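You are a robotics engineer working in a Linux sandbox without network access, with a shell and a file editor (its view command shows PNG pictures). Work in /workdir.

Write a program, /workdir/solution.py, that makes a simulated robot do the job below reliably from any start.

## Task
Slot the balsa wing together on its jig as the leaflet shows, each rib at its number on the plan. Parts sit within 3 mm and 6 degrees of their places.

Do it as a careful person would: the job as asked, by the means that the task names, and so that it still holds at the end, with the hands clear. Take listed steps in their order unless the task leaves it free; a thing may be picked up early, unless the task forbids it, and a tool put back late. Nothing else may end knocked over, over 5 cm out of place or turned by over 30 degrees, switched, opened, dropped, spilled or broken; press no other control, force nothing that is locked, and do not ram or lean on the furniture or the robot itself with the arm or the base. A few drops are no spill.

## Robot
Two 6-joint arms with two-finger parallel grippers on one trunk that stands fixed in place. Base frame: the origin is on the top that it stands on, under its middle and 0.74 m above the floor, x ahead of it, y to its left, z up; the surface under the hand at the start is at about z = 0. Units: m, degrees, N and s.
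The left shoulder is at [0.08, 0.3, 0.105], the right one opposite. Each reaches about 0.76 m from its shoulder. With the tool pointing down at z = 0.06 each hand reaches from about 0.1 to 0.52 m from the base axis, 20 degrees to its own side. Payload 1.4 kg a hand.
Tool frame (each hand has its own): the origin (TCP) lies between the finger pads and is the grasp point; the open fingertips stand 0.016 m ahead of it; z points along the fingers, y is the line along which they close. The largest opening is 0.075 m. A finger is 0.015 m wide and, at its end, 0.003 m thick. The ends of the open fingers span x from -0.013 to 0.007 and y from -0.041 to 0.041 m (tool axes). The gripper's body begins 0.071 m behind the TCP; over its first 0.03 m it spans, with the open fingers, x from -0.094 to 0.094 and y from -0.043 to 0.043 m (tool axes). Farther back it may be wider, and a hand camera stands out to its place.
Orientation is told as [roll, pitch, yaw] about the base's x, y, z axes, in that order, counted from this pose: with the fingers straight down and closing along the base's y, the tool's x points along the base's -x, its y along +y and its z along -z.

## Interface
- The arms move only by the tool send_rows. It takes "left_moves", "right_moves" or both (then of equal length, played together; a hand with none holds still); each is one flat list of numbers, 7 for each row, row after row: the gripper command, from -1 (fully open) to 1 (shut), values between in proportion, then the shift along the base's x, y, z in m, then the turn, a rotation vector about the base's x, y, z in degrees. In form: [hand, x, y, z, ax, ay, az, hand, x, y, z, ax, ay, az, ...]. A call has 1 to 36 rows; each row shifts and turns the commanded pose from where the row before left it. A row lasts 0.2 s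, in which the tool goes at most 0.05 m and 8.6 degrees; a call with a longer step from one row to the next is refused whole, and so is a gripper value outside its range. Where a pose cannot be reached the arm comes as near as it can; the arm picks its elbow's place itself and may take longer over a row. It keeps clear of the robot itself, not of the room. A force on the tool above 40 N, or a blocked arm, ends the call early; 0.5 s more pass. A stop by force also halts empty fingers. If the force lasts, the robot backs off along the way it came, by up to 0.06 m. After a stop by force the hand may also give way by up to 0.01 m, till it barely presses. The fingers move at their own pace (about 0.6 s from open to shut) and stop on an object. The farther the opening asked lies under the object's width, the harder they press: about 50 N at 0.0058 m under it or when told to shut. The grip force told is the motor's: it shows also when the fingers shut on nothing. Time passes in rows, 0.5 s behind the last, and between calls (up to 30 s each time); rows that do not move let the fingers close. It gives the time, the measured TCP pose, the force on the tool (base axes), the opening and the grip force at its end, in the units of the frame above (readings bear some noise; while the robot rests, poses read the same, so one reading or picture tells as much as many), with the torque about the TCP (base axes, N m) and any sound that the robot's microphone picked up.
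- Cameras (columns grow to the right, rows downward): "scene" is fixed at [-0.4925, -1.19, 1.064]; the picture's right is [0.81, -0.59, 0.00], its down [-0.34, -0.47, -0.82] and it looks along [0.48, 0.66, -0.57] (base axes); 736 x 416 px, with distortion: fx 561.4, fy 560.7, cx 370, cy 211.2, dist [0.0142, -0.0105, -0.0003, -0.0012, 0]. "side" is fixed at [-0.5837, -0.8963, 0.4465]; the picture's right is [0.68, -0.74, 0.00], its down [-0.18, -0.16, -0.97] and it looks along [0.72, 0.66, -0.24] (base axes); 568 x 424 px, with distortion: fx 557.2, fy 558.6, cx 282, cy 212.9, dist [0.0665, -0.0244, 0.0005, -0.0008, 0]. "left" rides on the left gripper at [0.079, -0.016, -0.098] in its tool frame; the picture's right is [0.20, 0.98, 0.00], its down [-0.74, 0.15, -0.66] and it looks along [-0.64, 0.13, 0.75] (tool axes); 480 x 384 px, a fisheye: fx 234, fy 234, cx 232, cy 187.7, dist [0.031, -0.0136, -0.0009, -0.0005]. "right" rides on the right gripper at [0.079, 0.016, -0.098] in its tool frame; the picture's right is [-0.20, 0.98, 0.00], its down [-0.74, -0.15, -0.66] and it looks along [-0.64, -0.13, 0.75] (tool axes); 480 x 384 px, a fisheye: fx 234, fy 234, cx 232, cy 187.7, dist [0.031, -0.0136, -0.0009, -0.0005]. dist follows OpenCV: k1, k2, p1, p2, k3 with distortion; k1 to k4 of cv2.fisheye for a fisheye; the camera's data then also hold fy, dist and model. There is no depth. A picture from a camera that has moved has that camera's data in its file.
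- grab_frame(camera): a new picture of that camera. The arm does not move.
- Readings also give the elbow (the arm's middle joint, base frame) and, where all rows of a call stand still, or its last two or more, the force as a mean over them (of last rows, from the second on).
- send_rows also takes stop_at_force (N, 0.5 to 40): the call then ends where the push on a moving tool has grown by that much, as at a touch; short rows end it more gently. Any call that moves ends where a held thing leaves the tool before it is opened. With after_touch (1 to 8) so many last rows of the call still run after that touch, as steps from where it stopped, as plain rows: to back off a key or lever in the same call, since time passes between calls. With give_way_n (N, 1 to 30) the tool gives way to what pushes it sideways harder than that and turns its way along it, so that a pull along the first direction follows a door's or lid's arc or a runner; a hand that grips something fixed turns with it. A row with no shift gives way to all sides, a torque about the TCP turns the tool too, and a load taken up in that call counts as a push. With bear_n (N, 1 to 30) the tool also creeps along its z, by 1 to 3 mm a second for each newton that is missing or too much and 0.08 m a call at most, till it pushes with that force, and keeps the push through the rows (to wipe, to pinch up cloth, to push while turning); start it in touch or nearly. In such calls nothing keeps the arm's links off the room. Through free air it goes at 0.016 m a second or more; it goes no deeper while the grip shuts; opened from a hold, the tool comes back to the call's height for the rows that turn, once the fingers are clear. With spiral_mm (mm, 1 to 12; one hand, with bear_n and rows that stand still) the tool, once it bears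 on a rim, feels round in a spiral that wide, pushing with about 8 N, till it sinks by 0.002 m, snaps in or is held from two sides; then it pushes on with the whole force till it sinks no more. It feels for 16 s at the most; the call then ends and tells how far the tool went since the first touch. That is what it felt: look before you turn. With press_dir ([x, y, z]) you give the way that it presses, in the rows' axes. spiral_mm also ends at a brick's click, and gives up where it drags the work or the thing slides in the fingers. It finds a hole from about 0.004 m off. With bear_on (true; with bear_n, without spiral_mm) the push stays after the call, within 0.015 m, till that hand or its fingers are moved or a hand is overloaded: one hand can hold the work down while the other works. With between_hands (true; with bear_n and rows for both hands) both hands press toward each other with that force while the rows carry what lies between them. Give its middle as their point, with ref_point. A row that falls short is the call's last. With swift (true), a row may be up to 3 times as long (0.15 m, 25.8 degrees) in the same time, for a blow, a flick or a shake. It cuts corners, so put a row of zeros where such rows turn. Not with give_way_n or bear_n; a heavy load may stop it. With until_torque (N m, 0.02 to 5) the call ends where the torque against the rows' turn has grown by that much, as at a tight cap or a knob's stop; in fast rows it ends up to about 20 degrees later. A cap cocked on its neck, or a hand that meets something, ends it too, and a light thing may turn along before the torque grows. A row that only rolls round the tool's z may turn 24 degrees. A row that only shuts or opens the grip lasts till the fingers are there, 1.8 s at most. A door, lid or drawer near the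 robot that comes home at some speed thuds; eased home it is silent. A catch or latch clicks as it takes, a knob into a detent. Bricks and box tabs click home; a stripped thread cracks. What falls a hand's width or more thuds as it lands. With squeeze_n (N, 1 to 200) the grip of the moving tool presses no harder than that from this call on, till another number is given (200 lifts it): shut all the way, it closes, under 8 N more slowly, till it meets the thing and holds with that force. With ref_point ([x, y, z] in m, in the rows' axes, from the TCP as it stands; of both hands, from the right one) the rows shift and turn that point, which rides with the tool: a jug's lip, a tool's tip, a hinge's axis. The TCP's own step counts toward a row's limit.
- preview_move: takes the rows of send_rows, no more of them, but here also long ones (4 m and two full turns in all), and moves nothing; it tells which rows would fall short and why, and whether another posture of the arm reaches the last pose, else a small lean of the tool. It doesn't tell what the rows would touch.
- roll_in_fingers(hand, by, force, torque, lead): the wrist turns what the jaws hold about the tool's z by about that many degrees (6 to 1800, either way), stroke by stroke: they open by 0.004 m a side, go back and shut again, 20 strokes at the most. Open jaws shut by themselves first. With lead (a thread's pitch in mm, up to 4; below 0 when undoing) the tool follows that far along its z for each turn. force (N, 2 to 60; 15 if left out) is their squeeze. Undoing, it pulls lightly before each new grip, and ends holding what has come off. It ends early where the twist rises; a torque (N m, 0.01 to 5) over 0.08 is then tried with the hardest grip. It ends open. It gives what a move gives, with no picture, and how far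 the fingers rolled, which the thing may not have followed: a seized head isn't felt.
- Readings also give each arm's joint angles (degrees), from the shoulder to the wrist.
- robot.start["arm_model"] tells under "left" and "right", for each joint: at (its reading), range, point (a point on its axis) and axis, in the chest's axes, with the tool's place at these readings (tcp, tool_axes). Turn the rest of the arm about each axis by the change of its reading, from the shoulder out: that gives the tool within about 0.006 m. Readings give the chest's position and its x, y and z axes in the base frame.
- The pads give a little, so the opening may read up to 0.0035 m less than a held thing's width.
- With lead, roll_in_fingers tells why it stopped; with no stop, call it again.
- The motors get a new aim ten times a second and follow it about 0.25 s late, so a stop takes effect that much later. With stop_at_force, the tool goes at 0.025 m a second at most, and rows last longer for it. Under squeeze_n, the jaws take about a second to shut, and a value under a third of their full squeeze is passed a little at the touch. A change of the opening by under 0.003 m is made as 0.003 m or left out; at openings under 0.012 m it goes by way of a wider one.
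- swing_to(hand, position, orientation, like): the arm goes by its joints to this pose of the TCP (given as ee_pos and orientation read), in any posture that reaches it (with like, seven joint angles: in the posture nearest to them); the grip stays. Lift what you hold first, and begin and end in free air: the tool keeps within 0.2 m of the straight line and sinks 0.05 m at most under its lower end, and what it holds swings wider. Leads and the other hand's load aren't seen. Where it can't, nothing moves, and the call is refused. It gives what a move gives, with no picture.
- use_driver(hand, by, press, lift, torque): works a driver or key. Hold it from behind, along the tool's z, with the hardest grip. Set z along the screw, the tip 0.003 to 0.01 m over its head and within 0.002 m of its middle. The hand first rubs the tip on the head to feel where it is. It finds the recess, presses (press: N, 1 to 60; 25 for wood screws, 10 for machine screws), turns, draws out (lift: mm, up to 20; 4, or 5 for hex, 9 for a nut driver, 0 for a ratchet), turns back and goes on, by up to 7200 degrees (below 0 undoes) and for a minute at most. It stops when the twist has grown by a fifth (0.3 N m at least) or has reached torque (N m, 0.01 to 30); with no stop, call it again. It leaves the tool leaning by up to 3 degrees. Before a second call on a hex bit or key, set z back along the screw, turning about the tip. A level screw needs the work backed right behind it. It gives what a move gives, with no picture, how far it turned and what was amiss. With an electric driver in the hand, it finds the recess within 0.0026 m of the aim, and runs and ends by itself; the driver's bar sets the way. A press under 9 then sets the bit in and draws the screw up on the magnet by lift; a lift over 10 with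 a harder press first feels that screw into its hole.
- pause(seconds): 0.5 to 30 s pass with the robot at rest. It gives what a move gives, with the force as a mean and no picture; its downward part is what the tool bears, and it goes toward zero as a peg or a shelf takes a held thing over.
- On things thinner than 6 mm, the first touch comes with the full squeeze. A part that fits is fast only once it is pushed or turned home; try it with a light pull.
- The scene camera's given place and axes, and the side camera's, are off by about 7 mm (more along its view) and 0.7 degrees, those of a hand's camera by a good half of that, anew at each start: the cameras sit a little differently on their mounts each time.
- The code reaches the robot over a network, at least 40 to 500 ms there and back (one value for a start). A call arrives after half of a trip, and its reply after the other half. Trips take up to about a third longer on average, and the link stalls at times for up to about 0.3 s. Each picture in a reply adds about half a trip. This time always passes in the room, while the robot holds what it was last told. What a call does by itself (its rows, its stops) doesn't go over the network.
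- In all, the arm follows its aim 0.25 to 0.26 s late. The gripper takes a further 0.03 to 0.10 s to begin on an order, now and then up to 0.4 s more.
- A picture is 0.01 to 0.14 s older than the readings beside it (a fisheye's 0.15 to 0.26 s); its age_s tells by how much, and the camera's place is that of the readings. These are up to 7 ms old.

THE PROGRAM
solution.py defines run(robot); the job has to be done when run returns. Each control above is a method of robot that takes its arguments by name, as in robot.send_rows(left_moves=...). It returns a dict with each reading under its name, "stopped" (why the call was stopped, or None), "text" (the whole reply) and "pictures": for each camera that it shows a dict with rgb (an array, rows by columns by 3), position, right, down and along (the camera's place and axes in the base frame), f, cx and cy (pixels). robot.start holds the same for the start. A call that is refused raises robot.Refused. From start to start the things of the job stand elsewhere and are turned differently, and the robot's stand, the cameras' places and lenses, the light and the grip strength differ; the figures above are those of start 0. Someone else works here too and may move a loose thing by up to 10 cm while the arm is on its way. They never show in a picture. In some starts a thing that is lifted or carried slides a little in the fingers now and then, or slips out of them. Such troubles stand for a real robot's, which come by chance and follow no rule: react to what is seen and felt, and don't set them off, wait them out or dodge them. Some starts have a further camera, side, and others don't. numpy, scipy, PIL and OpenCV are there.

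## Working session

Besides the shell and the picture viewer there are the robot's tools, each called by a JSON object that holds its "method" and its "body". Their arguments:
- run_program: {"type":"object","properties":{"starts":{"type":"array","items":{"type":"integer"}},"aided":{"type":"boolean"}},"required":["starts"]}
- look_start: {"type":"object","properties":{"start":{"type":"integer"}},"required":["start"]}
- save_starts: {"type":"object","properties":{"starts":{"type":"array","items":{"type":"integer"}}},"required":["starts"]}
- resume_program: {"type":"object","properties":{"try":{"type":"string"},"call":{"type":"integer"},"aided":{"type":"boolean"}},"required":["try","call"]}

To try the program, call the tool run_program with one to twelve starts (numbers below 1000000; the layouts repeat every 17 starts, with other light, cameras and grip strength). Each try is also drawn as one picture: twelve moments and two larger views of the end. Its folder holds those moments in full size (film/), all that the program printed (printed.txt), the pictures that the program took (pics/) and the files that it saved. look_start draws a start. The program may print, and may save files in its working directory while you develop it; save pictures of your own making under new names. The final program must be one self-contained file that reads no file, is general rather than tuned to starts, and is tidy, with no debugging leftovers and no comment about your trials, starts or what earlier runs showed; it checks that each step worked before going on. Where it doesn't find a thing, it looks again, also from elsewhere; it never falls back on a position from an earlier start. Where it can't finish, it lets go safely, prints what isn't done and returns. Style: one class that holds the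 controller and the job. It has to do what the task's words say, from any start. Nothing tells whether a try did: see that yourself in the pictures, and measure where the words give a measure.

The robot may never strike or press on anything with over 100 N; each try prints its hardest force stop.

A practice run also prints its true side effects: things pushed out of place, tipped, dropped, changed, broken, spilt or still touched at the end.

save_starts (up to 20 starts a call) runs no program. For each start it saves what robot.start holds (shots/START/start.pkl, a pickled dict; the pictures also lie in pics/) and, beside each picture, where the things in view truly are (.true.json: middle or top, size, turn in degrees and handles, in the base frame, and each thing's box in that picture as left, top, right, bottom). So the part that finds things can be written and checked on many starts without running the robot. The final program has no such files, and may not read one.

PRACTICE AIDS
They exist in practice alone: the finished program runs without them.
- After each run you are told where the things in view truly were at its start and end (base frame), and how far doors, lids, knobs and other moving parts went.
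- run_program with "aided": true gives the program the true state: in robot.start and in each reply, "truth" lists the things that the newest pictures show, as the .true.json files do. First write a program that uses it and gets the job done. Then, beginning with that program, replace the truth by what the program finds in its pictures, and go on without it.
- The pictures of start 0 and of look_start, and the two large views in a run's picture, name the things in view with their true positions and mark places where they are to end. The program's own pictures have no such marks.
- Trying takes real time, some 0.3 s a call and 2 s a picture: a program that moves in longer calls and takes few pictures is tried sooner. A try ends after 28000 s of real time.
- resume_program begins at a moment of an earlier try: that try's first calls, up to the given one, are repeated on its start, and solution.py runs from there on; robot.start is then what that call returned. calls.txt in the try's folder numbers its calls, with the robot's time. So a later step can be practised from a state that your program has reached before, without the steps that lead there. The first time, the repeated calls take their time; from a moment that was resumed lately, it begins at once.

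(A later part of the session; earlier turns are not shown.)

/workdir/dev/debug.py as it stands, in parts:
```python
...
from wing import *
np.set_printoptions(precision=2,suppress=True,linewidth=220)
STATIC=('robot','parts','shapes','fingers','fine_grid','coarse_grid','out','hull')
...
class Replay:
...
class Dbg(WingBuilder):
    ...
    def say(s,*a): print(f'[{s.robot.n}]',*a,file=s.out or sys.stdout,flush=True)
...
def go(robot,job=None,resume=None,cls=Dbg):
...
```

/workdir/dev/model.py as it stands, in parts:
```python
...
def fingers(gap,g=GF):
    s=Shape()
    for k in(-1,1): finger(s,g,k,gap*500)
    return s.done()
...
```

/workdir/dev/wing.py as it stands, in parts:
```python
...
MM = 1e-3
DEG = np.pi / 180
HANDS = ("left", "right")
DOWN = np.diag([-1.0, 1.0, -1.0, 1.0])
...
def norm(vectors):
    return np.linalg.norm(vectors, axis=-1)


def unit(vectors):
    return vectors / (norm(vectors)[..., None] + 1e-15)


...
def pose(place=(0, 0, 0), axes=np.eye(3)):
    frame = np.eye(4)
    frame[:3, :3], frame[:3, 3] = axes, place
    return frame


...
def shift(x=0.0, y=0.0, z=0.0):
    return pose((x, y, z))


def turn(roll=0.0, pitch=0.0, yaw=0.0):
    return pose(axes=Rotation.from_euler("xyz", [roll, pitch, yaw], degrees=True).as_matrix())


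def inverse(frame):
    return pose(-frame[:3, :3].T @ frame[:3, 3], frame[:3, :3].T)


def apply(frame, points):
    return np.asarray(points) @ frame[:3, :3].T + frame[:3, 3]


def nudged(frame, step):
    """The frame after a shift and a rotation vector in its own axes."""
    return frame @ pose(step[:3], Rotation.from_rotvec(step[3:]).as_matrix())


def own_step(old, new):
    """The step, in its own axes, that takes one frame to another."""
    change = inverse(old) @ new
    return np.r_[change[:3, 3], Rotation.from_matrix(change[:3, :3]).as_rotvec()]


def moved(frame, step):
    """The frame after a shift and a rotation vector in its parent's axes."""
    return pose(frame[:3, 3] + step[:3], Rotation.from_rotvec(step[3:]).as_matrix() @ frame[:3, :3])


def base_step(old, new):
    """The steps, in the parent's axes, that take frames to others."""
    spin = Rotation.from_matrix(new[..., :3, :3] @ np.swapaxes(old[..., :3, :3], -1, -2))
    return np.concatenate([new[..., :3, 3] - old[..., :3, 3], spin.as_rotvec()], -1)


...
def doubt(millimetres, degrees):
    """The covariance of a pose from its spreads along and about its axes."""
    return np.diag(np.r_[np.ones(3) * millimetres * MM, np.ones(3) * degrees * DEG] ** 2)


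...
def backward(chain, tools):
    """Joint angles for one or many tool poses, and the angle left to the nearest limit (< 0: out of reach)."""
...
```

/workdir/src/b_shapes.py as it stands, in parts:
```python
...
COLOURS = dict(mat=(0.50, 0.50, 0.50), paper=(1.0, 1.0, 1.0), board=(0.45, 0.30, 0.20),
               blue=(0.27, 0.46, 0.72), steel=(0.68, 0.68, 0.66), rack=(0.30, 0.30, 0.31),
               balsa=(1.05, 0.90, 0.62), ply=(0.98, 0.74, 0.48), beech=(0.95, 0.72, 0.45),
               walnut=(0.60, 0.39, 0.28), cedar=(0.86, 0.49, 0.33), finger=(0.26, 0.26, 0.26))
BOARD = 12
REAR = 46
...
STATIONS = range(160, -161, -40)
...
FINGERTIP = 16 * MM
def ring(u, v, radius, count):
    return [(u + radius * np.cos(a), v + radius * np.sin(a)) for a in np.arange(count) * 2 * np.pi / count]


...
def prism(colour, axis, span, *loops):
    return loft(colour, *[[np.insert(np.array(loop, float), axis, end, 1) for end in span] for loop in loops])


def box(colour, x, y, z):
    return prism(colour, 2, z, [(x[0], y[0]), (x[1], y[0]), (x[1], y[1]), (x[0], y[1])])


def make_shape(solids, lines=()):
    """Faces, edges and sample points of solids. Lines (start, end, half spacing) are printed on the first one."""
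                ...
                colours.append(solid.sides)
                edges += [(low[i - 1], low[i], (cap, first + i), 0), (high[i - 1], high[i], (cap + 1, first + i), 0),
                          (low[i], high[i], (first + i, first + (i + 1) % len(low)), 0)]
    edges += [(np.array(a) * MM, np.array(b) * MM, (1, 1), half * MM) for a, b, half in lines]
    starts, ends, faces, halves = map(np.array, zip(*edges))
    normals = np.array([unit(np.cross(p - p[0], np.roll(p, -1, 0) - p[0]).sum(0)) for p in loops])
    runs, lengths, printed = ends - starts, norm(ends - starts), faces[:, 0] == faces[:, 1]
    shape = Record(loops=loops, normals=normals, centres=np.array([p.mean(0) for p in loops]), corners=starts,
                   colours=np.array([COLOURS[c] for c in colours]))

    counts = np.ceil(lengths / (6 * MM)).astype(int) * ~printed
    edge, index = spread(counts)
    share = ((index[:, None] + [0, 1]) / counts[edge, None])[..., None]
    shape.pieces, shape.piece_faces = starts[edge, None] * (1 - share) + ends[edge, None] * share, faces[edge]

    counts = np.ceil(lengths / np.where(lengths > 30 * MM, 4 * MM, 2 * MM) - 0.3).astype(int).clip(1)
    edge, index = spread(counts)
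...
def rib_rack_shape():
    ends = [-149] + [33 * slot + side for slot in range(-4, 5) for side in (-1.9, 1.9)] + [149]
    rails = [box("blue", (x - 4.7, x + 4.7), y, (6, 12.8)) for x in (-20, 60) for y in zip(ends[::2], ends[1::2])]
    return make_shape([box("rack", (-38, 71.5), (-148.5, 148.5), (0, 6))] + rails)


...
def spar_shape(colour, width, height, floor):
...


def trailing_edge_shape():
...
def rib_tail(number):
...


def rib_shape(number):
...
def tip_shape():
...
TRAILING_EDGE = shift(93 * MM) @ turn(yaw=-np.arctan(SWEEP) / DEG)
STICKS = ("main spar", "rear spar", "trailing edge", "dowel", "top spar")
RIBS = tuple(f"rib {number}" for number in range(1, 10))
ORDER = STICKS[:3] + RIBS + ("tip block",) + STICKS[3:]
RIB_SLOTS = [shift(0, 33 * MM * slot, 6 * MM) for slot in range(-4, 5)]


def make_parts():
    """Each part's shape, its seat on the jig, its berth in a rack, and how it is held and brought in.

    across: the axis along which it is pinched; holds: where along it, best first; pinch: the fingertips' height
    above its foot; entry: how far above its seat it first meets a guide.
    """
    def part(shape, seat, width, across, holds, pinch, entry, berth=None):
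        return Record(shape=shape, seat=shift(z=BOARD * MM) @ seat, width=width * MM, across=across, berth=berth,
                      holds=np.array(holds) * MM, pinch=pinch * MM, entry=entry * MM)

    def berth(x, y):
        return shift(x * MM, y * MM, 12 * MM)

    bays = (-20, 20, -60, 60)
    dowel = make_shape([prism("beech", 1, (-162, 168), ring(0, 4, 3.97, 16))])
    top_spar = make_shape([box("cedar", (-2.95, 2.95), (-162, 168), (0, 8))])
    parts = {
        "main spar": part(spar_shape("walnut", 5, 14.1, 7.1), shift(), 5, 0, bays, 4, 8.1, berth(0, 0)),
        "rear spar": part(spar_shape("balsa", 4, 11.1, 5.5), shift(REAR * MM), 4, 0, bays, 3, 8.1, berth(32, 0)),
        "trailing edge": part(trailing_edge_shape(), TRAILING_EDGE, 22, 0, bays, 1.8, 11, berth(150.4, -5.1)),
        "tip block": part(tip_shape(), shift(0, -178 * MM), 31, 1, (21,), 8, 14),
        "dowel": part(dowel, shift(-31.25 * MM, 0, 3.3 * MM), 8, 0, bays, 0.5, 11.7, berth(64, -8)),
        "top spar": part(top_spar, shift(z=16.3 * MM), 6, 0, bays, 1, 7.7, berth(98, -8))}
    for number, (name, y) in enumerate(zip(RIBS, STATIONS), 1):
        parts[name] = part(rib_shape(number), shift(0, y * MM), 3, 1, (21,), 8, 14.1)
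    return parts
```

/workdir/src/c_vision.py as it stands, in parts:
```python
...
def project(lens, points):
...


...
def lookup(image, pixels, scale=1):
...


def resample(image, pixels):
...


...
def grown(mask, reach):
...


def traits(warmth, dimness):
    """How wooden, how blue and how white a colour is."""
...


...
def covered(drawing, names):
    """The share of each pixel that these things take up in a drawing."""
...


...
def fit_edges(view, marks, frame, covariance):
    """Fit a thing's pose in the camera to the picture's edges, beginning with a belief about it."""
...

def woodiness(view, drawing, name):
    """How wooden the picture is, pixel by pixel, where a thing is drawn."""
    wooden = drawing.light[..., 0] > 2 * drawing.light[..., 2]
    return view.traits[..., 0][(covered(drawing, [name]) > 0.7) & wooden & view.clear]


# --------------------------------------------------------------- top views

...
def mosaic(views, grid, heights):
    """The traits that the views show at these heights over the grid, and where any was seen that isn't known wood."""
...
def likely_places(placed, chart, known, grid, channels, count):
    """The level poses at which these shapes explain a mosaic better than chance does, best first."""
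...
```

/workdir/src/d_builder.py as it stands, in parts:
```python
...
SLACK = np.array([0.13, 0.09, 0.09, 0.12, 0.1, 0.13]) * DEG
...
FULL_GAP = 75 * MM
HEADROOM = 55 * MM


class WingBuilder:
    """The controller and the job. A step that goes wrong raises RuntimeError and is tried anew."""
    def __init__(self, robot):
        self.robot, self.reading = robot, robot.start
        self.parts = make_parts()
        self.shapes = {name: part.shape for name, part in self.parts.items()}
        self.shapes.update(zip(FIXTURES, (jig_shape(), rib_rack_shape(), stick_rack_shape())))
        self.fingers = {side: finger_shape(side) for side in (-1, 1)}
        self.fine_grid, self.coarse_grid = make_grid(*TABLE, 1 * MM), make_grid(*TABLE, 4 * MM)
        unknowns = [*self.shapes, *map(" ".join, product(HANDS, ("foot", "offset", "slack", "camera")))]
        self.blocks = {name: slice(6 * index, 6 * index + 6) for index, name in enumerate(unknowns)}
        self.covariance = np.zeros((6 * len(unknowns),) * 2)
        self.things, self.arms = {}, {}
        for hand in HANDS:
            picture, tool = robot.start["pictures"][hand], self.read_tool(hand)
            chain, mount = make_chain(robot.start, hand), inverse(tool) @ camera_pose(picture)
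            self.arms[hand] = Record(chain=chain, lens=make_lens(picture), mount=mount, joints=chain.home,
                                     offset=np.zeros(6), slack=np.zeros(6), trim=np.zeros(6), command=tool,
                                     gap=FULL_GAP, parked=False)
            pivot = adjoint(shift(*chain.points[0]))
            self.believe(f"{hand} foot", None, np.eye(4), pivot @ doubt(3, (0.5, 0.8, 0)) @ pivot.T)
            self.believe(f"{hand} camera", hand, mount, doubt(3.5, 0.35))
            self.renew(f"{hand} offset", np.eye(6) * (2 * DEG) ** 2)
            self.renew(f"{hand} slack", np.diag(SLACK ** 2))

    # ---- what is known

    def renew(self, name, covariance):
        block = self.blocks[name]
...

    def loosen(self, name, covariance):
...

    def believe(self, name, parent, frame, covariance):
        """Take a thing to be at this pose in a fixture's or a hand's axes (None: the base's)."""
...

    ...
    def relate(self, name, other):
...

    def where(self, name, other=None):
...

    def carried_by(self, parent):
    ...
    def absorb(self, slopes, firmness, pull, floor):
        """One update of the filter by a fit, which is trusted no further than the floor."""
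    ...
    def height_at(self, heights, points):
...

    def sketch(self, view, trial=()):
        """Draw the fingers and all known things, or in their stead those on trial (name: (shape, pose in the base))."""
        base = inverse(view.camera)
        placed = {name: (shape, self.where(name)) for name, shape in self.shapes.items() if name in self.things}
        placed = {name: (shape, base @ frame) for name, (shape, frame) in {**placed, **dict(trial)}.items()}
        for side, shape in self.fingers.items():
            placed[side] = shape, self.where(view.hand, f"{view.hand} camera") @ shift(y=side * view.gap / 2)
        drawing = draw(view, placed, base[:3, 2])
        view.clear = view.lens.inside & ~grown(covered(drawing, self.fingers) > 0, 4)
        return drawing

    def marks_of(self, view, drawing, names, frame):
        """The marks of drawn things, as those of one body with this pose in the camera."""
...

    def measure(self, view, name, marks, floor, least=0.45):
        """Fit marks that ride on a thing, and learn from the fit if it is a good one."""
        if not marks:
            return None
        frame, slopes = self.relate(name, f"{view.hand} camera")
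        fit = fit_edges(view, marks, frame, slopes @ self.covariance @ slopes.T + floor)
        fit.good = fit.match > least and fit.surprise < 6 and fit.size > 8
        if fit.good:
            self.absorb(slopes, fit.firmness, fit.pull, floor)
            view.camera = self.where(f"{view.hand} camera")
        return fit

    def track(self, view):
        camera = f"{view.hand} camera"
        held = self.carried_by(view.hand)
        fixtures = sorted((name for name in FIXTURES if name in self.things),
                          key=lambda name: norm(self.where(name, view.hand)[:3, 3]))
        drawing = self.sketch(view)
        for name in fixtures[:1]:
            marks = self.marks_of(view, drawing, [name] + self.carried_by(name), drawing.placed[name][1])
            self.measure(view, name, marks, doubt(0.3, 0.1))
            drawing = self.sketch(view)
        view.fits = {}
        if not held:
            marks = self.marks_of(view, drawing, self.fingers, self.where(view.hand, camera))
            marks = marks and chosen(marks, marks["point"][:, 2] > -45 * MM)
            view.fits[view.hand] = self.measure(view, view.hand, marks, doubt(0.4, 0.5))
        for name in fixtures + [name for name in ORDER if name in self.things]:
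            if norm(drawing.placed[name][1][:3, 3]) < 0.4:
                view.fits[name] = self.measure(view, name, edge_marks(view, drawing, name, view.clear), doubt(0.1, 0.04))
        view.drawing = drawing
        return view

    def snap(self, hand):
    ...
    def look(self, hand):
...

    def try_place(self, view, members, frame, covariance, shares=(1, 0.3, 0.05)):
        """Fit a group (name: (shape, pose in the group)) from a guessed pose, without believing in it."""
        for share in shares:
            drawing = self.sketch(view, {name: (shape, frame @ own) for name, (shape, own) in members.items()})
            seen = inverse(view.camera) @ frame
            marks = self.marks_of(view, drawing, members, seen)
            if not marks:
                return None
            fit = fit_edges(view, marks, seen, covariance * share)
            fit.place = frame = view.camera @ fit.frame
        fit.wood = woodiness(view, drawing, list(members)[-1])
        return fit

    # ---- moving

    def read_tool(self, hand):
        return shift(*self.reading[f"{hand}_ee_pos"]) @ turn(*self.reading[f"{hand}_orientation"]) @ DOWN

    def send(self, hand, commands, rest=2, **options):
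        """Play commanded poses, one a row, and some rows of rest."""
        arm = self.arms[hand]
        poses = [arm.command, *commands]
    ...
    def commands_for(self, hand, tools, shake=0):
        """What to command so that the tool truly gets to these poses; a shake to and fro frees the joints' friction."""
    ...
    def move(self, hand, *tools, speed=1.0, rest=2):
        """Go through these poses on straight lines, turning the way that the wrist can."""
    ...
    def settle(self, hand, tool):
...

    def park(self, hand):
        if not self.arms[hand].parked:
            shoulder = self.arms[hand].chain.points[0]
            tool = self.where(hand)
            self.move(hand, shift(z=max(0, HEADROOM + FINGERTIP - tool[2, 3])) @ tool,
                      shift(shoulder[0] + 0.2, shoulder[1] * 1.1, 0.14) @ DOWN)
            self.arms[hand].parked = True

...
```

View /workdir/v/m.png

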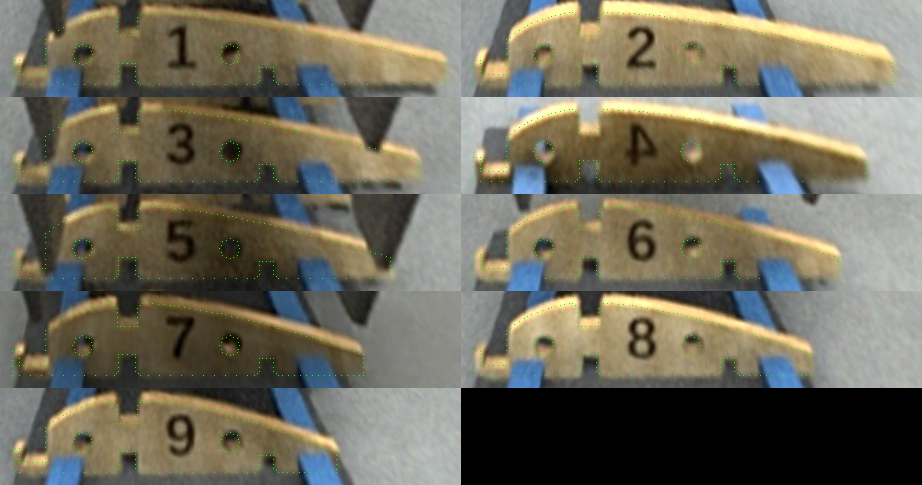

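```bash
cd /workdir && python - <<'E'
s=open('src/c_vision.py').read()
old=s[s.index('def woodiness'):s.index('# --------------------------------------------------------------- top views')]
s=s.replace(old,'''def bare_spots(view, drawing, name):
    """For each pixel at which a part is drawn: whether the picture shows no wood there."""
    wooden = (covered(drawing, [name]) > 0.7) & (drawing.light[..., 0] > 2 * drawing.light[..., 2])
    return ~grown(view.traits[..., 0] > 0.5, 1)[wooden & view.clear]


def fit_wood(views, shape, frame, covariance):
    """Shift and turn a shape till it lies, in all views, within wood that nothing else explains."""
    random, step, scatter = np.random.default_rng(0), np.zeros(6), np.eye(6)
    points, root = random.permutation(shape.samples["point"])[:200], np.sqrt(covariance)
    maps = [cv2.GaussianBlur(np.where(view.clear & ~view.explained, 2 * view.traits[..., 0] - 1, -0.2), (0, 0), 1.5)
            for view in views]
    for _ in range(14):
        tries = random.multivariate_normal(step, scatter, 200)
        steps = (tries @ root)[:, None]
        clouds = apply(frame, points + steps[..., :3] + np.cross(steps[..., 3:], points))
        scores = sum(lookup(wood, project(view.lens, apply(inverse(view.camera), clouds))).mean(1)
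                     for wood, view in zip(maps, views))
        best = tries[np.argsort(0.01 * norm(tries) ** 2 - scores)[:30]]
        step, scatter = best.mean(0), (best - step).T @ (best - step) / len(best)
    return nudged(frame, root @ step)


def visibility(lens, clear, camera, shape, frame):
    points = apply(inverse(camera) @ frame, shape.samples["point"][::5])
    return lookup(clear, project(lens, points)).mean() ** 3 / norm(points).mean()


''')
open('src/c_vision.py','w').write(s)

s=open('src/b_shapes.py').read()
s=s.replace('''                   colours=np.array([COLOURS[c] for c in colours]))''','''                   middle=(starts.min(0) + starts.max(0)) / 2, colours=np.array([COLOURS[c] for c in colours]))''')
s=s.replace("(6, 12.8)","(6, 13.5)")
s=s[:s.index('def make_parts')]+'''def make_part(shape, seat, width, holds, pinch, way):
    """A part with its seat on the jig, the ways to hold it and the way into its seat.

    It is pinched across its width at one of the holds along it (best first), with the fingertips at the height
    pinch above its foot. The way lists its poses in the seat's axes, beginning in free air.
    """
    along = int(np.ptp(shape.corners, axis=0).argmax())
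    grips, costs = [], []
    for (rank, hold), flip, pitch, roll in product(enumerate(holds), (0, 180), range(-40, 41, 10),
                                                   (0, -18, 18) if width > 25 else (0,)):
        tip = np.eye(3)[along] * hold + [0, 0, pinch + 6 * abs(np.sin(pitch * DEG)) * (pinch < 6)]
        grips.append(pose(tip * MM) @ turn(roll, pitch, flip - 90 * along) @ DOWN @ shift(z=-FINGERTIP))
        costs.append(0.3 * rank + (pitch / 20) ** 2 + abs(roll) / 3)
    return Record(shape=shape, seat=shift(z=BOARD * MM) @ seat, width=width * MM, along=along, across=1 - along,
                  grips=np.array(grips), costs=np.array(costs), way=way)


def make_parts():
    def way(*places):
        return [shift(0, y * MM, z * MM) for y, z in places]

    bays, past_keys = (-20, 20, -60, 60), way((-3, 13), (-2, 5), (0.5, 4.5), (0, 0))
    dowel = make_shape([prism("beech", 1, (-162, 168), ring(0, 4, 3.97, 16))])
    top_spar = make_shape([box("cedar", (-2.95, 2.95), (-162, 168), (0, 8))])
    heel_first = [frame @ shift(y=-15 * MM) @ turn(roll=17) @ shift(y=16.2 * MM) for frame in way((0, 15), (0, 0))]
    parts = {
        "main spar": make_part(spar_shape("walnut", 5, 14.1, 7.1), shift(), 5, bays, 4, past_keys),
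        "rear spar": make_part(spar_shape("balsa", 4, 11.1, 5.5), shift(REAR * MM), 4, bays, 3, past_keys),
        "trailing edge": make_part(trailing_edge_shape(), TRAILING_EDGE, 22, bays, 1.8, way((0, 16), (0, 0))),
        "tip block": make_part(tip_shape(), shift(y=-178 * MM), 31, (21,), 9, heel_first),
        "dowel": make_part(dowel, shift(-31.25 * MM, 0, 3.3 * MM), 8, bays, 0, way((-3, 17), (-1, 6), (-1, 0))),
        "top spar": make_part(top_spar, shift(z=16.3 * MM), 6, bays, 1, way((-1, 13), (-1, 0)))}
    for number, (name, y) in enumerate(zip(RIBS, STATIONS), 1):
        parts[name] = make_part(rib_shape(number), shift(y=y * MM), 3, (21,), 10, way((0, 19), (0, 0)))
    return parts


def part_doubt(part, millimetres, degrees):
    """Like doubt, with the axes named in this order: along the part, across it, up."""
    order = [part.along, part.across, 2]
    return doubt(np.array(millimetres)[order], np.array(degrees)[order])


'''
s=s.replace('''RIB_SLOTS = [shift(0, 33 * MM * slot, 6 * MM) for slot in range(-4, 5)]
''','''RIB_SLOTS = [shift(0, 33 * MM * slot, 6 * MM) for slot in range(-4, 5)]
STICK_BERTHS = [shift(x * MM, y * MM, 12 * MM) for x, y in ((0, 0), (32, 0), (150.4, -5.1), (64, -8), (98, -8))]
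RACKS = {"stick rack": dict(zip(STICKS, STICK_BERTHS)), "rib rack": dict(zip(RIBS, RIB_SLOTS))}
''')
open('src/b_shapes.py','w').write(s)

s=open('src/d_builder.py').read()
s=s.replace('''HEADROOM = 55 * MM
''','''HEADROOM = 55 * MM
SQUEEZE = 20
''')
s=s.replace('''            self.renew(f"{hand} slack", np.diag(SLACK ** 2))

    # ---- what is known''','''            self.renew(f"{hand} slack", np.diag(SLACK ** 2))
        for one, other in product(HANDS, HANDS):
            self.covariance[self.blocks[f"{one} foot"], self.blocks[f"{other} foot"]] += doubt((30, 30, 0), (0, 0, 6))

    # ---- what is known''')
old=s[s.index('    def try_place'):s.index('    # ---- moving')]
s=s.replace(old,'''    def try_place(self, views, members, frame, covariance):
        """Fit a group (name: pose in the group) to views from a guessed pose, without believing in it."""
        for share in (1, 0.2, 0.03):
            fits, left = [], covariance * share
            for view in views:
                drawing = self.sketch(view, {name: frame @ own for name, own in members.items()})
                seen = inverse(view.camera) @ frame
                marks = self.marks_of(view, drawing, members, seen)
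                if marks:
                    fit = fit_edges(view, marks, seen, left)
                    fit.bare = bare_spots(view, drawing, list(members)[-1])
                    frame = view.camera @ fit.frame
                    left = np.linalg.inv(np.linalg.inv(left) + fit.firmness) + doubt(0.6, 0.15)
                    fits.append(fit)
        size = sum(fit.size for fit in fits)
        return Record(frame=frame, fits=fits, size=size, match=sum(fit.size * fit.match for fit in fits) / (size + 1e-9))

    def shows(self, view, name):
        """Whether a tracked view bears out that a part is where it is believed to be."""
        fit, bare = view.fits.get(name), bare_spots(view, self.sketch(view), name)
        self.say('   shows', name, fit and round(fit.match, 2), bare.sum(), len(bare))
        return bool(fit and fit.good and bare.sum() < 0.04 * len(bare))

''')
old=s[s.index('    def sketch'):s.index('        for side, shape in self.fingers.items():')]
s=s.replace(old,'''    def sketch(self, view, trial=()):
        """Draw the fingers, the known things and those on trial (name: pose) as a view would show them."""
        base = inverse(view.camera)
        frames = dict({name: self.where(name) for name in self.shapes if name in self.things}, **dict(trial))
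        placed = {name: (self.shapes[name], base @ frame) for name, frame in frames.items()}
''')
s=s.replace('''        view.drawing = drawing
''','').replace("least=0.45","least=0.38")
old=s[s.index('    def park('):]
s=s.replace(old,'''    def raised(self, hand, tool):
        """A pose lifted till the fingertips and what they hold clear everything on the table."""
        lows = [apply(tool @ self.things[name].frame, self.shapes[name].corners)[:, 2].min()
                for name in self.carried_by(hand)]
        return shift(z=max(0, HEADROOM - min([tool[2, 3] - FINGERTIP, *lows]))) @ tool

    def travel(self, hand, tool):
        """Go over everything to above a pose, with the other arm out of the way."""
        self.park(HANDS[hand == HANDS[0]])
        self.move(hand, self.raised(hand, self.where(hand)), self.raised(hand, tool))

    def aside(self, hand, x, y, z, yaw=0):
        """A pose with the fingers down; y and yaw count toward the hand's own side."""
        side = np.sign(self.arms[hand].chain.points[0, 1])
        return shift(x, side * y, z) @ turn(yaw=side * yaw) @ DOWN

    def park(self, hand):
        if not self.arms[hand].parked:
            self.move(hand, self.raised(hand, self.where(hand)), self.aside(hand, 0.24, 0.42, 0.13, 30))
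            self.arms[hand].parked = True

    def effort(self, hand, tools):
        """How awkward these poses are for an arm; infinite where it has no room to spare."""
        arm = self.arms[hand]
        joints, room = backward(arm.chain, self.where(None, f"{hand} foot") @ tools)
        joints -= arm.offset
        spare = np.minimum(joints - arm.chain.limits[0] - STRETCH, arm.chain.limits[1] - joints).min(-1) / DEG
        return np.where((room >= 0) & (spare > 4), (2 - spare / 6).clip(0) ** 2, np.inf)

    # ---- finding things

    def chart(self, views, heights):
        known = [name for name in ORDER if name in self.things]
        for view in views:
            view.explained = grown(covered(self.sketch(view), known) > 0, 2)
        return mosaic(views, self.coarse_grid, heights + np.zeros(self.coarse_grid.places.shape[:2]))

    def best_views(self, views, name, frame):
        return sorted(views, key=lambda view: -visibility(view.lens, view.clear, view.camera, self.shapes[name], frame))

    def inspect(self, name):
        """Look at a thing from where a hand's camera sees all of it best."""
        shape, frame = self.shapes[name], self.where(name)
        middle, options = apply(frame, shape.middle)[:2], []
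        for hand, arm in self.arms.items():
            inward = unit(arm.chain.points[0, :2] - middle)
            tools = [shift(*middle + inward * back) @ turn(yaw=yaw) @ shift(0.06, 0, 0.1) @ DOWN
                     for back in np.arange(-0.1, 0.31, 0.05) for yaw in range(-150, 151, 30)]
            options += [(visibility(arm.lens, arm.clear, tool @ arm.mount, shape, frame) - effort, hand, tool)
                        for tool, effort in zip(tools, self.effort(hand, tools)) if 0.18 < tool[0, 3] < 0.43]
        _, hand, tool = max(options, key=lambda option: option[0])
        self.arms[hand].gap = FULL_GAP
        self.travel(hand, tool)
        return self.look(hand)

    def sweep(self, hand, attempt=0):
        """Look over a hand's half of the table, from other places at each attempt."""
        views, wander = [], np.random.default_rng(attempt).uniform(-1, 1, (4, 4)) * [0.02, 0.05, 0.01, 20] * bool(attempt)
        self.arms[hand].gap = FULL_GAP
        for place in wander + [(0.27, 0.05, 0.13, 0), (0.36, 0.1, 0.1, -80), (0.35, 0.24, 0.12, -80), (0.34, 0.38, 0.12, 0)]:
            self.travel(hand, self.where(f"{hand} foot") @ self.aside(hand, *place))
            views.append(self.look(hand))
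        return views

    def find_fixture(self, name, views):
        """Seek the jig, or a rack with its parts in it, in these views."""
        members = {name: np.eye(4), **RACKS.get(name, {})}
        guesses = likely_places([(self.shapes[member], frame) for member, frame in members.items()],
                                *self.chart(views, 15 * MM), self.coarse_grid, [0, 1] if name in RACKS else [1, 2], 3)
        trials = [self.try_place(self.best_views(views, name, frame)[:1], members, frame, doubt(7, 2))
                  for frame in guesses]
        self.say(name, [(round(t.match, 2), round(t.size), (t.frame[:3, 3] * 1e3).round()) for t in trials])
        trials = [trial for trial in trials if trial.match > (0.2 if name in RACKS else 0.5) and trial.size > 100]
        best = max(trials, key=lambda trial: trial.size * (trial.match - 0.15), default=None)
        if best and name not in self.things:
            level = shift(*best.frame[:2, 3]) @ turn(yaw=np.arctan2(best.frame[1, 0], best.frame[0, 0]) / DEG)
            self.believe(name, None, level, doubt((2, 2, 0.2), (0.05, 0.05, 0.7)) * (name in RACKS))
            for member, frame in RACKS.get(name, {}).items():
                self.believe(member, name, frame, part_doubt(self.parts[member], (1, 0.3, 0.2), (1, 0.1, 0.2)))
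        return best

    def calibrate(self, hand):
        """Find the jig, by which all places are reckoned, and learn an arm's errors from looks at it."""
        arm = self.arms[hand]
        for x, y in ((0.26, 0.06), (0.24, -0.02), (0.26, 0.2), (0.34, 0.1), (0.2, 0.1), (0.3, 0.35)):
            self.travel(hand, self.aside(hand, x, y, 0.12))
            view = self.snap(hand)
            trial = self.find_fixture("jig", [view])
            if trial:
                break
        else:
            raise RuntimeError("the jig isn't to be seen")
        fit, arm.clear = trial.fits[0], view.clear
        for floor in (doubt(6, 2), doubt(2, 0.6), doubt(0.7, 0.2)):
            frame, slopes = self.relate("jig", f"{hand} camera")
            self.absorb(slopes, fit.firmness, fit.firmness @ own_step(frame, fit.frame), floor)
        for *place, gap in ((0, 0.08, 0.07, 0, 20), (0.04, 0.04, 0.08, -45, 50), (0.04, 0.05, 0.11, -90, 20)):
            arm.gap = gap * MM
            self.travel(hand, self.where("jig") @ self.aside(hand, *place))
            self.look(hand)

    def number_ribs(self, view):
        """Tell the ribs in the rack apart by where their tails end."""
        reach = np.arange(60.0, 112.0, 0.5)
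        line = np.c_[reach, 0 * reach, 0 * reach + 5] * MM
        wanted = np.array([np.tanh(rib_tail(number) + 0.5 - reach) for number in range(1, 10)])
        rack = inverse(view.camera) @ self.where("rib rack")
        pixels = np.array([project(view.lens, apply(rack @ slot, line)) for slot in RIB_SLOTS])
        seen = (2 * resample(view.traits[..., 0], pixels) - 1) * lookup(view.clear, pixels)
        self.say('tails', (109.5 - (60 + (seen + 1).sum(1) / 4 - .5)) / 4.5, lookup(view.clear, pixels).mean(1).min())
        for name, slot in zip(RIBS, linear_sum_assignment(-wanted @ seen.T)[1]):
            self.believe(name, "rib rack", RIB_SLOTS[slot], part_doubt(self.parts[name], (1, 0.3, 0.2), (1, 0.1, 0.2)))

    def find_rack(self, rack, views):
        for attempt in range(1, 5):
            if self.find_fixture(rack, views):
                view = self.inspect(rack)
                if rack == "rib rack":
                    self.number_ribs(view)
                    self.track(view)
                absent = [name for name in RACKS[rack] if not self.shows(view, name)]
                found = len(absent) <= 0.6 * len(RACKS[rack])
                for name in absent if found else [rack, *RACKS[rack]]:
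                    del self.things[name]
                if found:
                    return view
            views = [view for hand in HANDS for view in self.sweep(hand, attempt)]
        raise RuntimeError(f"the {rack} isn't to be seen")

    def spot(self, name, views):
        """Seek a part in the wood that the views show and no other part explains."""
        part, grid = self.parts[name], self.coarse_grid
        self.things.pop(name, None)
        bed = cv2.morphologyEx(self.heights(), cv2.MORPH_CLOSE, np.ones((41, 41), np.uint8))
        chart = self.chart(views, self.height_at(bed, grid.places) + part.shape.middle[2])
        best, judges = None, []
        for frame in likely_places([(part.shape, np.eye(4))], *chart, grid, [0], 5):
            frame = shift(z=np.percentile(self.height_at(bed, apply(frame, part.shape.corners)), 70)) @ frame
            if not judges or norm(frame[:3, 3] - judges[0]) > 0.1:
                judges = frame[:3, 3], self.best_views(views, name, frame)
            frame = fit_wood(judges[1][:4], part.shape, frame, part_doubt(part, (20, 5, 6), (0.3, 3, 3)))
            trial = self.try_place(judges[1][:2], {name: np.eye(4)}, frame, part_doubt(part, (3, 1.5, 1.5), (1, 1, 1)))
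            bare = np.concatenate([[1]] + [fit.bare for fit in trial.fits])
            trial.score = trial.size * (trial.match - 0.3) - bare.sum() / 10
            self.say('   cand', name, round(trial.score, 1), (trial.frame[:3, 3] * 1e3).round(), round(np.arctan2(frame[1, 0], frame[0, 0]) / DEG), round(trial.match, 2), round(trial.size), bare.sum(), len(bare))
            if trial.match > 0.45 and bare.mean() < 0.05 and trial.size > 30 and (not best or trial.score > best.score):
                best = trial
        if best:
            self.believe(name, None, best.frame, part_doubt(part, (1.5, 1, 1), (1, 0.7, 0.7)))
        return bool(best)

    def find(self, name, views=()):
        """Seek a part in the views at hand and then all over the table, and make sure of it by a look of its own."""
        for attempt in range(5):
            if views and self.spot(name, views) and self.spot(name, [self.inspect(name), *views]):
                return
            views = [view for hand in HANDS for view in self.sweep(hand, attempt)]
        raise LookupError(f"the {name} isn't to be seen")

    def survey(self):
        views = []
        for hand in HANDS:
            self.calibrate(hand)
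            views += self.sweep(hand)
        for rack in reversed(RACKS):
            views.append(self.find_rack(rack, views))
        for name in reversed(ORDER):
            if name not in self.things:
                self.find(name, views)

    # ---- choosing a grip

    def grip_costs(self, name, frames, heights, opening):
        """The cost of each hand and grip (the last two axes) for a part at each of these poses."""
        part = self.parts[name]
        tools = (np.array(frames)[:, None] @ part.grips).reshape(-1, 4, 4)
        high = tools.copy()
        high[:, 2, 3] += np.repeat([HEADROOM - apply(frame, part.shape.corners)[:, 2].min() for frame in frames],
                                   len(part.grips))
        hull = np.vstack([shape.samples["point"][::2] + [0, side * (part.width + opening) / 2, 0]
                          for side, shape in self.fingers.items()])
        hull = np.vstack([hull[hull[:, 2] > -15 * MM], GRIPPER_BODY])
        points = hull @ np.swapaxes(tools[:, :3, :3], 1, 2) + tools[:, None, :3, 3]
        clash = (self.height_at(heights, points) - points[..., 2]).max(1).clip(0) / MM
        costs = np.array([self.effort(hand, tools) + self.effort(hand, high) + clash for hand in HANDS])
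        return np.swapaxes(costs.reshape(2, len(frames), -1), 0, 1) + part.costs / 2

    def rests(self, name, heights):
        """Level, free places on the jig's board or just behind it where a part can be set down."""
        shape, jig = self.shapes[name], self.where("jig")
        near, found = cv2.dilate(heights, np.ones((21, 21), np.uint8)), []
        for x, y, yaw in product((-33, 20, 70, 175), range(-120, 121, 40), range(0, 360, 30)):
            frame = jig @ shift(x * MM, y * MM) @ turn(yaw=yaw) @ shift(*-shape.middle[:2])
            level = self.height_at(heights, apply(frame, 0.4 * shape.corners + 0.6 * shape.middle)).min()
            points = apply(frame, shape.samples["point"])
            if self.height_at(near, points).max() < level + MM and apply(inverse(jig), points)[:, 0].max() < 0.23:
                found.append(shift(z=level) @ frame)
        return found

    def plan(self, name):
        """A hand and a grip for a part, and where to set it down if no grip takes it to its seat in one go."""
        part, heights = self.parts[name], self.heights(without=name)
        here = self.grip_costs(name, [self.where(name)], heights, OPENING)[0]
        there = self.grip_costs(name, [self.where("jig") @ part.seat @ part.way[-1]], heights, 0)[0]
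        costs, rest = here + there, None
        if costs.min() > DETOUR:
            rests = self.rests(name, heights)
            between = self.grip_costs(name, rests, heights, OPENING)
            totals = (here + between).min((1, 2)) + (between + there).min((1, 2)) + DETOUR
            if totals.min() < costs.min():
                costs, rest = here + between[totals.argmin()], rests[totals.argmin()]
        if costs.min() > 30:
            raise LookupError(f"no grip reaches the {name}")
        hand, grip = np.unravel_index(costs.argmin(), costs.shape)
        self.say('plan', name, HANDS[hand], 'grip', grip, round(costs.min(), 1), 'direct', round((here + there).min(), 1), None if rest is None else (rest[:3, 3] * 1e3, round(np.arctan2(rest[1, 0], rest[0, 0]) / DEG)))
        return HANDS[hand], part.grips[grip], rest

    # ---- handling a part

    def watch(self, hand, name):
        """Look, and make sure of a part; it may have slid in the fingers or been moved."""
        part = self.parts[name]
        held = self.things[name].parent == hand
        self.loosen(name, part_doubt(part, (0.5, 0.15, 0.3), (0.3, 0.4, 0.15)))
        view = self.look(hand)
        for share in (1, 3):
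            if self.shows(view, name):
                return view
            self.loosen(name, share ** 2 * part_doubt(part, (3, 0.5 if held else 3, 1.5), (1, 3, 0.5 if held else 2)))
            self.track(self.track(view))
        if not self.shows(view, name):
            del self.things[name]
            raise RuntimeError(f"the {name} isn't where it was")
        return view

    def steer(self, hand, name, aim, points, tolerance):
        """Settle, look and correct till these points of the tool lie close to where they would at aim()."""
        arm = self.arms[hand]
        for _ in range(6):
            tool = aim()
            self.settle(hand, tool)
            self.watch(hand, name)
            arm.trim += 0.7 * base_step(self.where(hand), tool).clip(-TRIM_STEP, TRIM_STEP)
            miss = apply(self.where(hand), points) - apply(aim(), points)
            self.say('   steer', mmdeg(base_step(tool, self.where(hand))), 'aim', mmdeg(base_step(tool, aim())), 'miss', abs(miss).max(0) / MM)
            if norm(miss * [1, 1, 0.4]).max() < tolerance:
                break

    def pick(self, hand, name, grip):
        arm, part, first = self.arms[hand], self.parts[name], self.where(name)
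        arm.gap = part.width + OPENING
        self.travel(hand, first @ grip)
        self.watch(hand, name)
        if norm(apply(first, part.shape.corners) - apply(self.where(name), part.shape.corners)).max() > 8 * MM:
            raise RuntimeError(f"the {name} has moved")
        tips = np.array([[-0.02, 0, FINGERTIP], [0.02, 0, FINGERTIP]])
        above = shift(z=2 * part.shape.middle[2] - apply(grip, tips.mean(0))[2] + 7 * MM)
        self.move(hand, above @ self.where(name) @ grip, rest=0)
        self.steer(hand, name, lambda: above @ self.where(name) @ grip, tips, 1.5 * MM)
        self.glide(hand, [above @ self.where(name) @ grip, self.where(name) @ grip], 2 * MM)
        self.watch(hand, name)
        self.say('   at grip', mmdeg(own_step(self.where(name) @ grip, self.where(hand))))
        frame = self.where(name, hand)
        arm.gap = 0
        self.send(hand, [], rest=6, squeeze_n=SQUEEZE)
        self.say('   gap', self.reading[hand + '_finger_gap'], self.reading[hand + '_finger_force'])
        across = frame[:3, part.across]
        frame = moved(np.eye(4), np.r_[0, 0, 0, np.cross(across, [0, np.sign(across[1]), 0])]) @ frame
        frame[1, 3] = 0
        self.believe(name, hand, frame, part_doubt(part, (1, 0.4, 1), (1, 1, 0.5)))
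        tool = self.where(hand)
        self.move(hand, shift(z=15 * MM) @ tool, speed=0.12, rest=0)
        self.move(hand, self.raised(hand, tool), speed=0.5)
        self.watch(hand, name)
        self.say('   held', mmdeg(own_step(frame, self.things[name].frame)))

    def glide(self, hand, tools, pace):
        """Go slowly through poses with a slight shake, which keeps the joints and the part from sticking."""
        path = [tools[0]]
        for start, end in zip(tools, tools[1:]):
            step = base_step(start, end)
            path += [moved(start, step * share) for share in np.linspace(0, 1, int(norm(step[:3]) / pace) + 2)[1:]]
        self.send(hand, self.commands_for(hand, path + path[-1:] * 4, np.r_[0.3, [0.55] * len(path), 0.4, 0.2, 0]))

    def misplacement(self, name, frame):
        """How far a part's corners lie from where they would at a pose: the most along each of that pose's axes."""
        corners = self.shapes[name].corners
        return abs(apply(inverse(frame) @ self.where(name), corners) - corners).max(0)

    def lower(self, hand, name, way, tolerance):
        """Bring a held part down along its way till it is seen to have arrived."""
        def tool_for(frame):
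            return frame @ inverse(self.things[name].frame)

        self.travel(hand, tool_for(way[0]))
        self.watch(hand, name)
        for attempt in range(5):
            self.move(hand, tool_for(way[0]), speed=0.2, rest=0)
            points = apply(self.things[name].frame, self.shapes[name].corners)
            self.steer(hand, name, lambda: tool_for(way[0]), points, tolerance)
            self.glide(hand, [tool_for(frame) for frame in way[:-1] + [shift(z=-2 * MM) @ way[-1]]], 1.2 * MM)
            self.loosen(name, part_doubt(self.parts[name], (1, 0.2, 1), (1, 1, 0.3)))
            self.watch(hand, name)
            self.say('   lowered', mmdeg(own_step(way[-1], self.where(name))), self.misplacement(name, way[-1]) / MM)
            if self.misplacement(name, way[-1])[2] < 1.5 * MM:
                return

    def release(self, hand, name):
        arm, part = self.arms[hand], self.parts[name]
        tool = self.where(hand)
        self.believe(name, "jig", self.where(name, "jig"), part_doubt(part, (1, 1, 1), (2, 0.5, 0.5)))
        arm.gap = part.width + 6 * MM
        self.send(hand, [], rest=3)
        self.move(hand, shift(z=20 * MM) @ tool, speed=0.12, rest=0)
        arm.gap = part.width + 20 * MM
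        self.move(hand, self.raised(hand, tool))
        self.watch(hand, name)

    def seated(self, name):
        return norm(self.misplacement(name, self.where("jig") @ self.parts[name].seat)) < 2.2 * MM

    def fit(self, name):
        part = self.parts[name]
        for _ in range(4):
            if name not in self.things:
                self.find(name)
            self.say('state', name, mmdeg(own_step(self.where("jig") @ part.seat, self.where(name))))
            if self.seated(name):
                return
            hand, grip, rest = self.plan(name)
            self.pick(hand, name, grip)
            if rest is None:
                self.lower(hand, name, [self.where("jig") @ part.seat @ frame for frame in part.way], 0.9 * MM)
            else:
                self.lower(hand, name, [shift(z=12 * MM) @ rest, rest], 3 * MM)
            self.release(hand, name)
        raise LookupError(f"the {name} doesn't go into its seat")

    def run(self):
        self.survey()
        for name in ORDER:
            self.fit(name)


def mmdeg(s): return np.asarray(s) / np.repeat([MM, DEG], 3)


def run(robot):
    WingBuilder(robot).run()
''')
s=s.replace('''SQUEEZE = 20
''','''SQUEEZE = 20
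OPENING = 14 * MM
DETOUR = 2.5
STRETCH = np.array([0, 0, 15, 0, 0, 0]) * DEG
TRIM_STEP = np.repeat([3 * MM, 1 * DEG], 3)
GRIPPER_BODY = np.array([(x, y, z) for x, z in ((-95, -50), (-45, -50), (10, -50), (60, -65), (105, -70))
                         for y in range(-45, 46, 9)]) * MM
''')
open('src/d_builder.py','w').write(s)
s=open('dev/debug.py').read().replace("linewidth=220)","linewidth=220,legacy='1.25')"); open('dev/debug.py','w').write(s)
E
./mk; cat > solution.py <<'E'
import sys; sys.path.insert(0,'/workdir/dev')
from debug import *
def run(robot): go(robot)
E
python -c "
import sys; sys.path.insert(0,'dev')
from debug import *
b=Dbg(Replay(9,11))"
```

```text
(no output)
```

{"method": "run_program", "body": {"starts": [12], "aided": true}}

```text
start 12: the program ran to its end; ended at 791 s after 354 calls; force stops 0; side effects: none; picture: runs/010_start12/film.png
truly, at the start (base frame, m): number one rib middle [0.388, -0.329, 0.018], turned 180.0 degrees; number two rib middle [0.289, -0.326, 0.018], turned -180.0 degrees; number three rib middle [0.454, -0.324, 0.018], turned 180.0 degrees; number four rib middle [0.223, -0.322, 0.018], turned -180.0 degrees; number five rib middle [0.355, -0.32, 0.018], turned -180.0 degrees; number six rib middle [0.487, -0.317, 0.018], turned -180.0 degrees; number seven rib middle [0.256, -0.315, 0.018], turned -180.0 degrees; number eight rib middle [0.421, -0.313, 0.018], turned -180.0 degrees; number nine rib middle [0.322, -0.311, 0.018], turned -180.0 degrees; main spar middle [0.381, 0.222, 0.019], turned 0.0 degrees; rear spar middle [0.381, 0.254, 0.018], turned 0.0 degrees; trailing edge strip middle [0.38, 0.372, 0.016], turned 6.0 degrees; leading edge dowel middle [0.383, 0.286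, 0.016], turned 0.0 degrees; top spar middle [0.383, 0.32, 0.016], turned 0.0 degrees; wing tip block middle [0.459, -0.022, 0.008], turned -6.0 degrees; black gear middle [0.343, -0.51, 0.019], turned -90.0 degrees
truly, at the end (base frame, m): number one rib middle [0.388, -0.329, 0.018], turned 180.0 degrees; number two rib middle [0.289, -0.326, 0.018], turned -180.0 degrees; number three rib middle [0.454, -0.324, 0.018], turned 180.0 degrees; number four rib middle [0.223, -0.322, 0.018], turned -180.0 degrees; number five rib middle [0.355, -0.32, 0.018], turned -180.0 degrees; number six rib middle [0.487, -0.317, 0.018], turned -180.0 degrees; number seven rib middle [0.256, -0.315, 0.018], turned -180.0 degrees; number eight rib middle [0.421, -0.313, 0.018], turned -180.0 degrees; number nine rib middle [0.322, -0.311, 0.018], turned -180.0 degrees; main spar middle [0.271, -0.014, 0.019], turned -90.0 degrees; rear spar middle [0.381, 0.254, 0.018], turned 0.0 degrees; trailing edge strip middle [0.38, 0.372, 0.016], turned 6.0 degrees; leading edge dowel middle [0.383, 0.286, 0.016], turned 0.0 degrees; top spar middle [0.383, 0.32, 0.016], turned 0.0 degrees; wing tip block middle [0.424, -0.088, 0.008], turned 1.0 degrees; wing leaflet middle [0.587, -0.175, 0.133], turned -70.0 degrees
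Traceback (most recent call last):
  File "/workdir/dev/debug.py", line 100, in go
    try: (job or cls.run)(b)
         ~~~~~~~~~~~~~~~~^^^
  File "/workdir/dev/wing.py", line 1303, in run
    self.fit(name)
    ~~~~~~~~^^^^^^
  File "/workdir/dev/wing.py", line 1298, in fit
    raise LookupError(f"the {name} doesn't go into its seat")
LookupError: the main spar doesn't go into its seat
calls 354 sim 790.6 cpu 131 wall 903
```

```bash
cd /workdir && ls && wc -l src/* dev/* tools/* && cat runs/010_start12/dbg.txt | head -150
```

```text
dev
mk
pics
runs
shots
solution.py
src
start0
tools
v
    151 src/a_geometry.py
    211 src/b_shapes.py
    351 src/c_vision.py
    597 src/d_builder.py
      0 dev/__pycache__
    593 dev/base.py
     21 dev/cam.py
    107 dev/debug.py
     38 dev/ex.py
     49 dev/kin.py
     79 dev/model.py
     54 dev/plan0.py
    161 dev/vis.py
   1310 dev/wing.py
     39 tools/ba.py
     32 tools/fitfinger.py
     26 tools/fitjig.py
     19 tools/fitrib.py
     28 tools/fitstick.py
      8 tools/lg.py
     17 tools/mont.py
     11 tools/ov.py
      9 tools/prep.py
      9 tools/show.py
     17 tools/t1.py
      9 tools/t2.py
     18 tools/t3.py
     23 tools/t4.py
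     28 tools/t5.py
     55 tools/t6.py
     17 tools/t7.py
   4087 totalwc: dev/__pycache__: Is a directory
```

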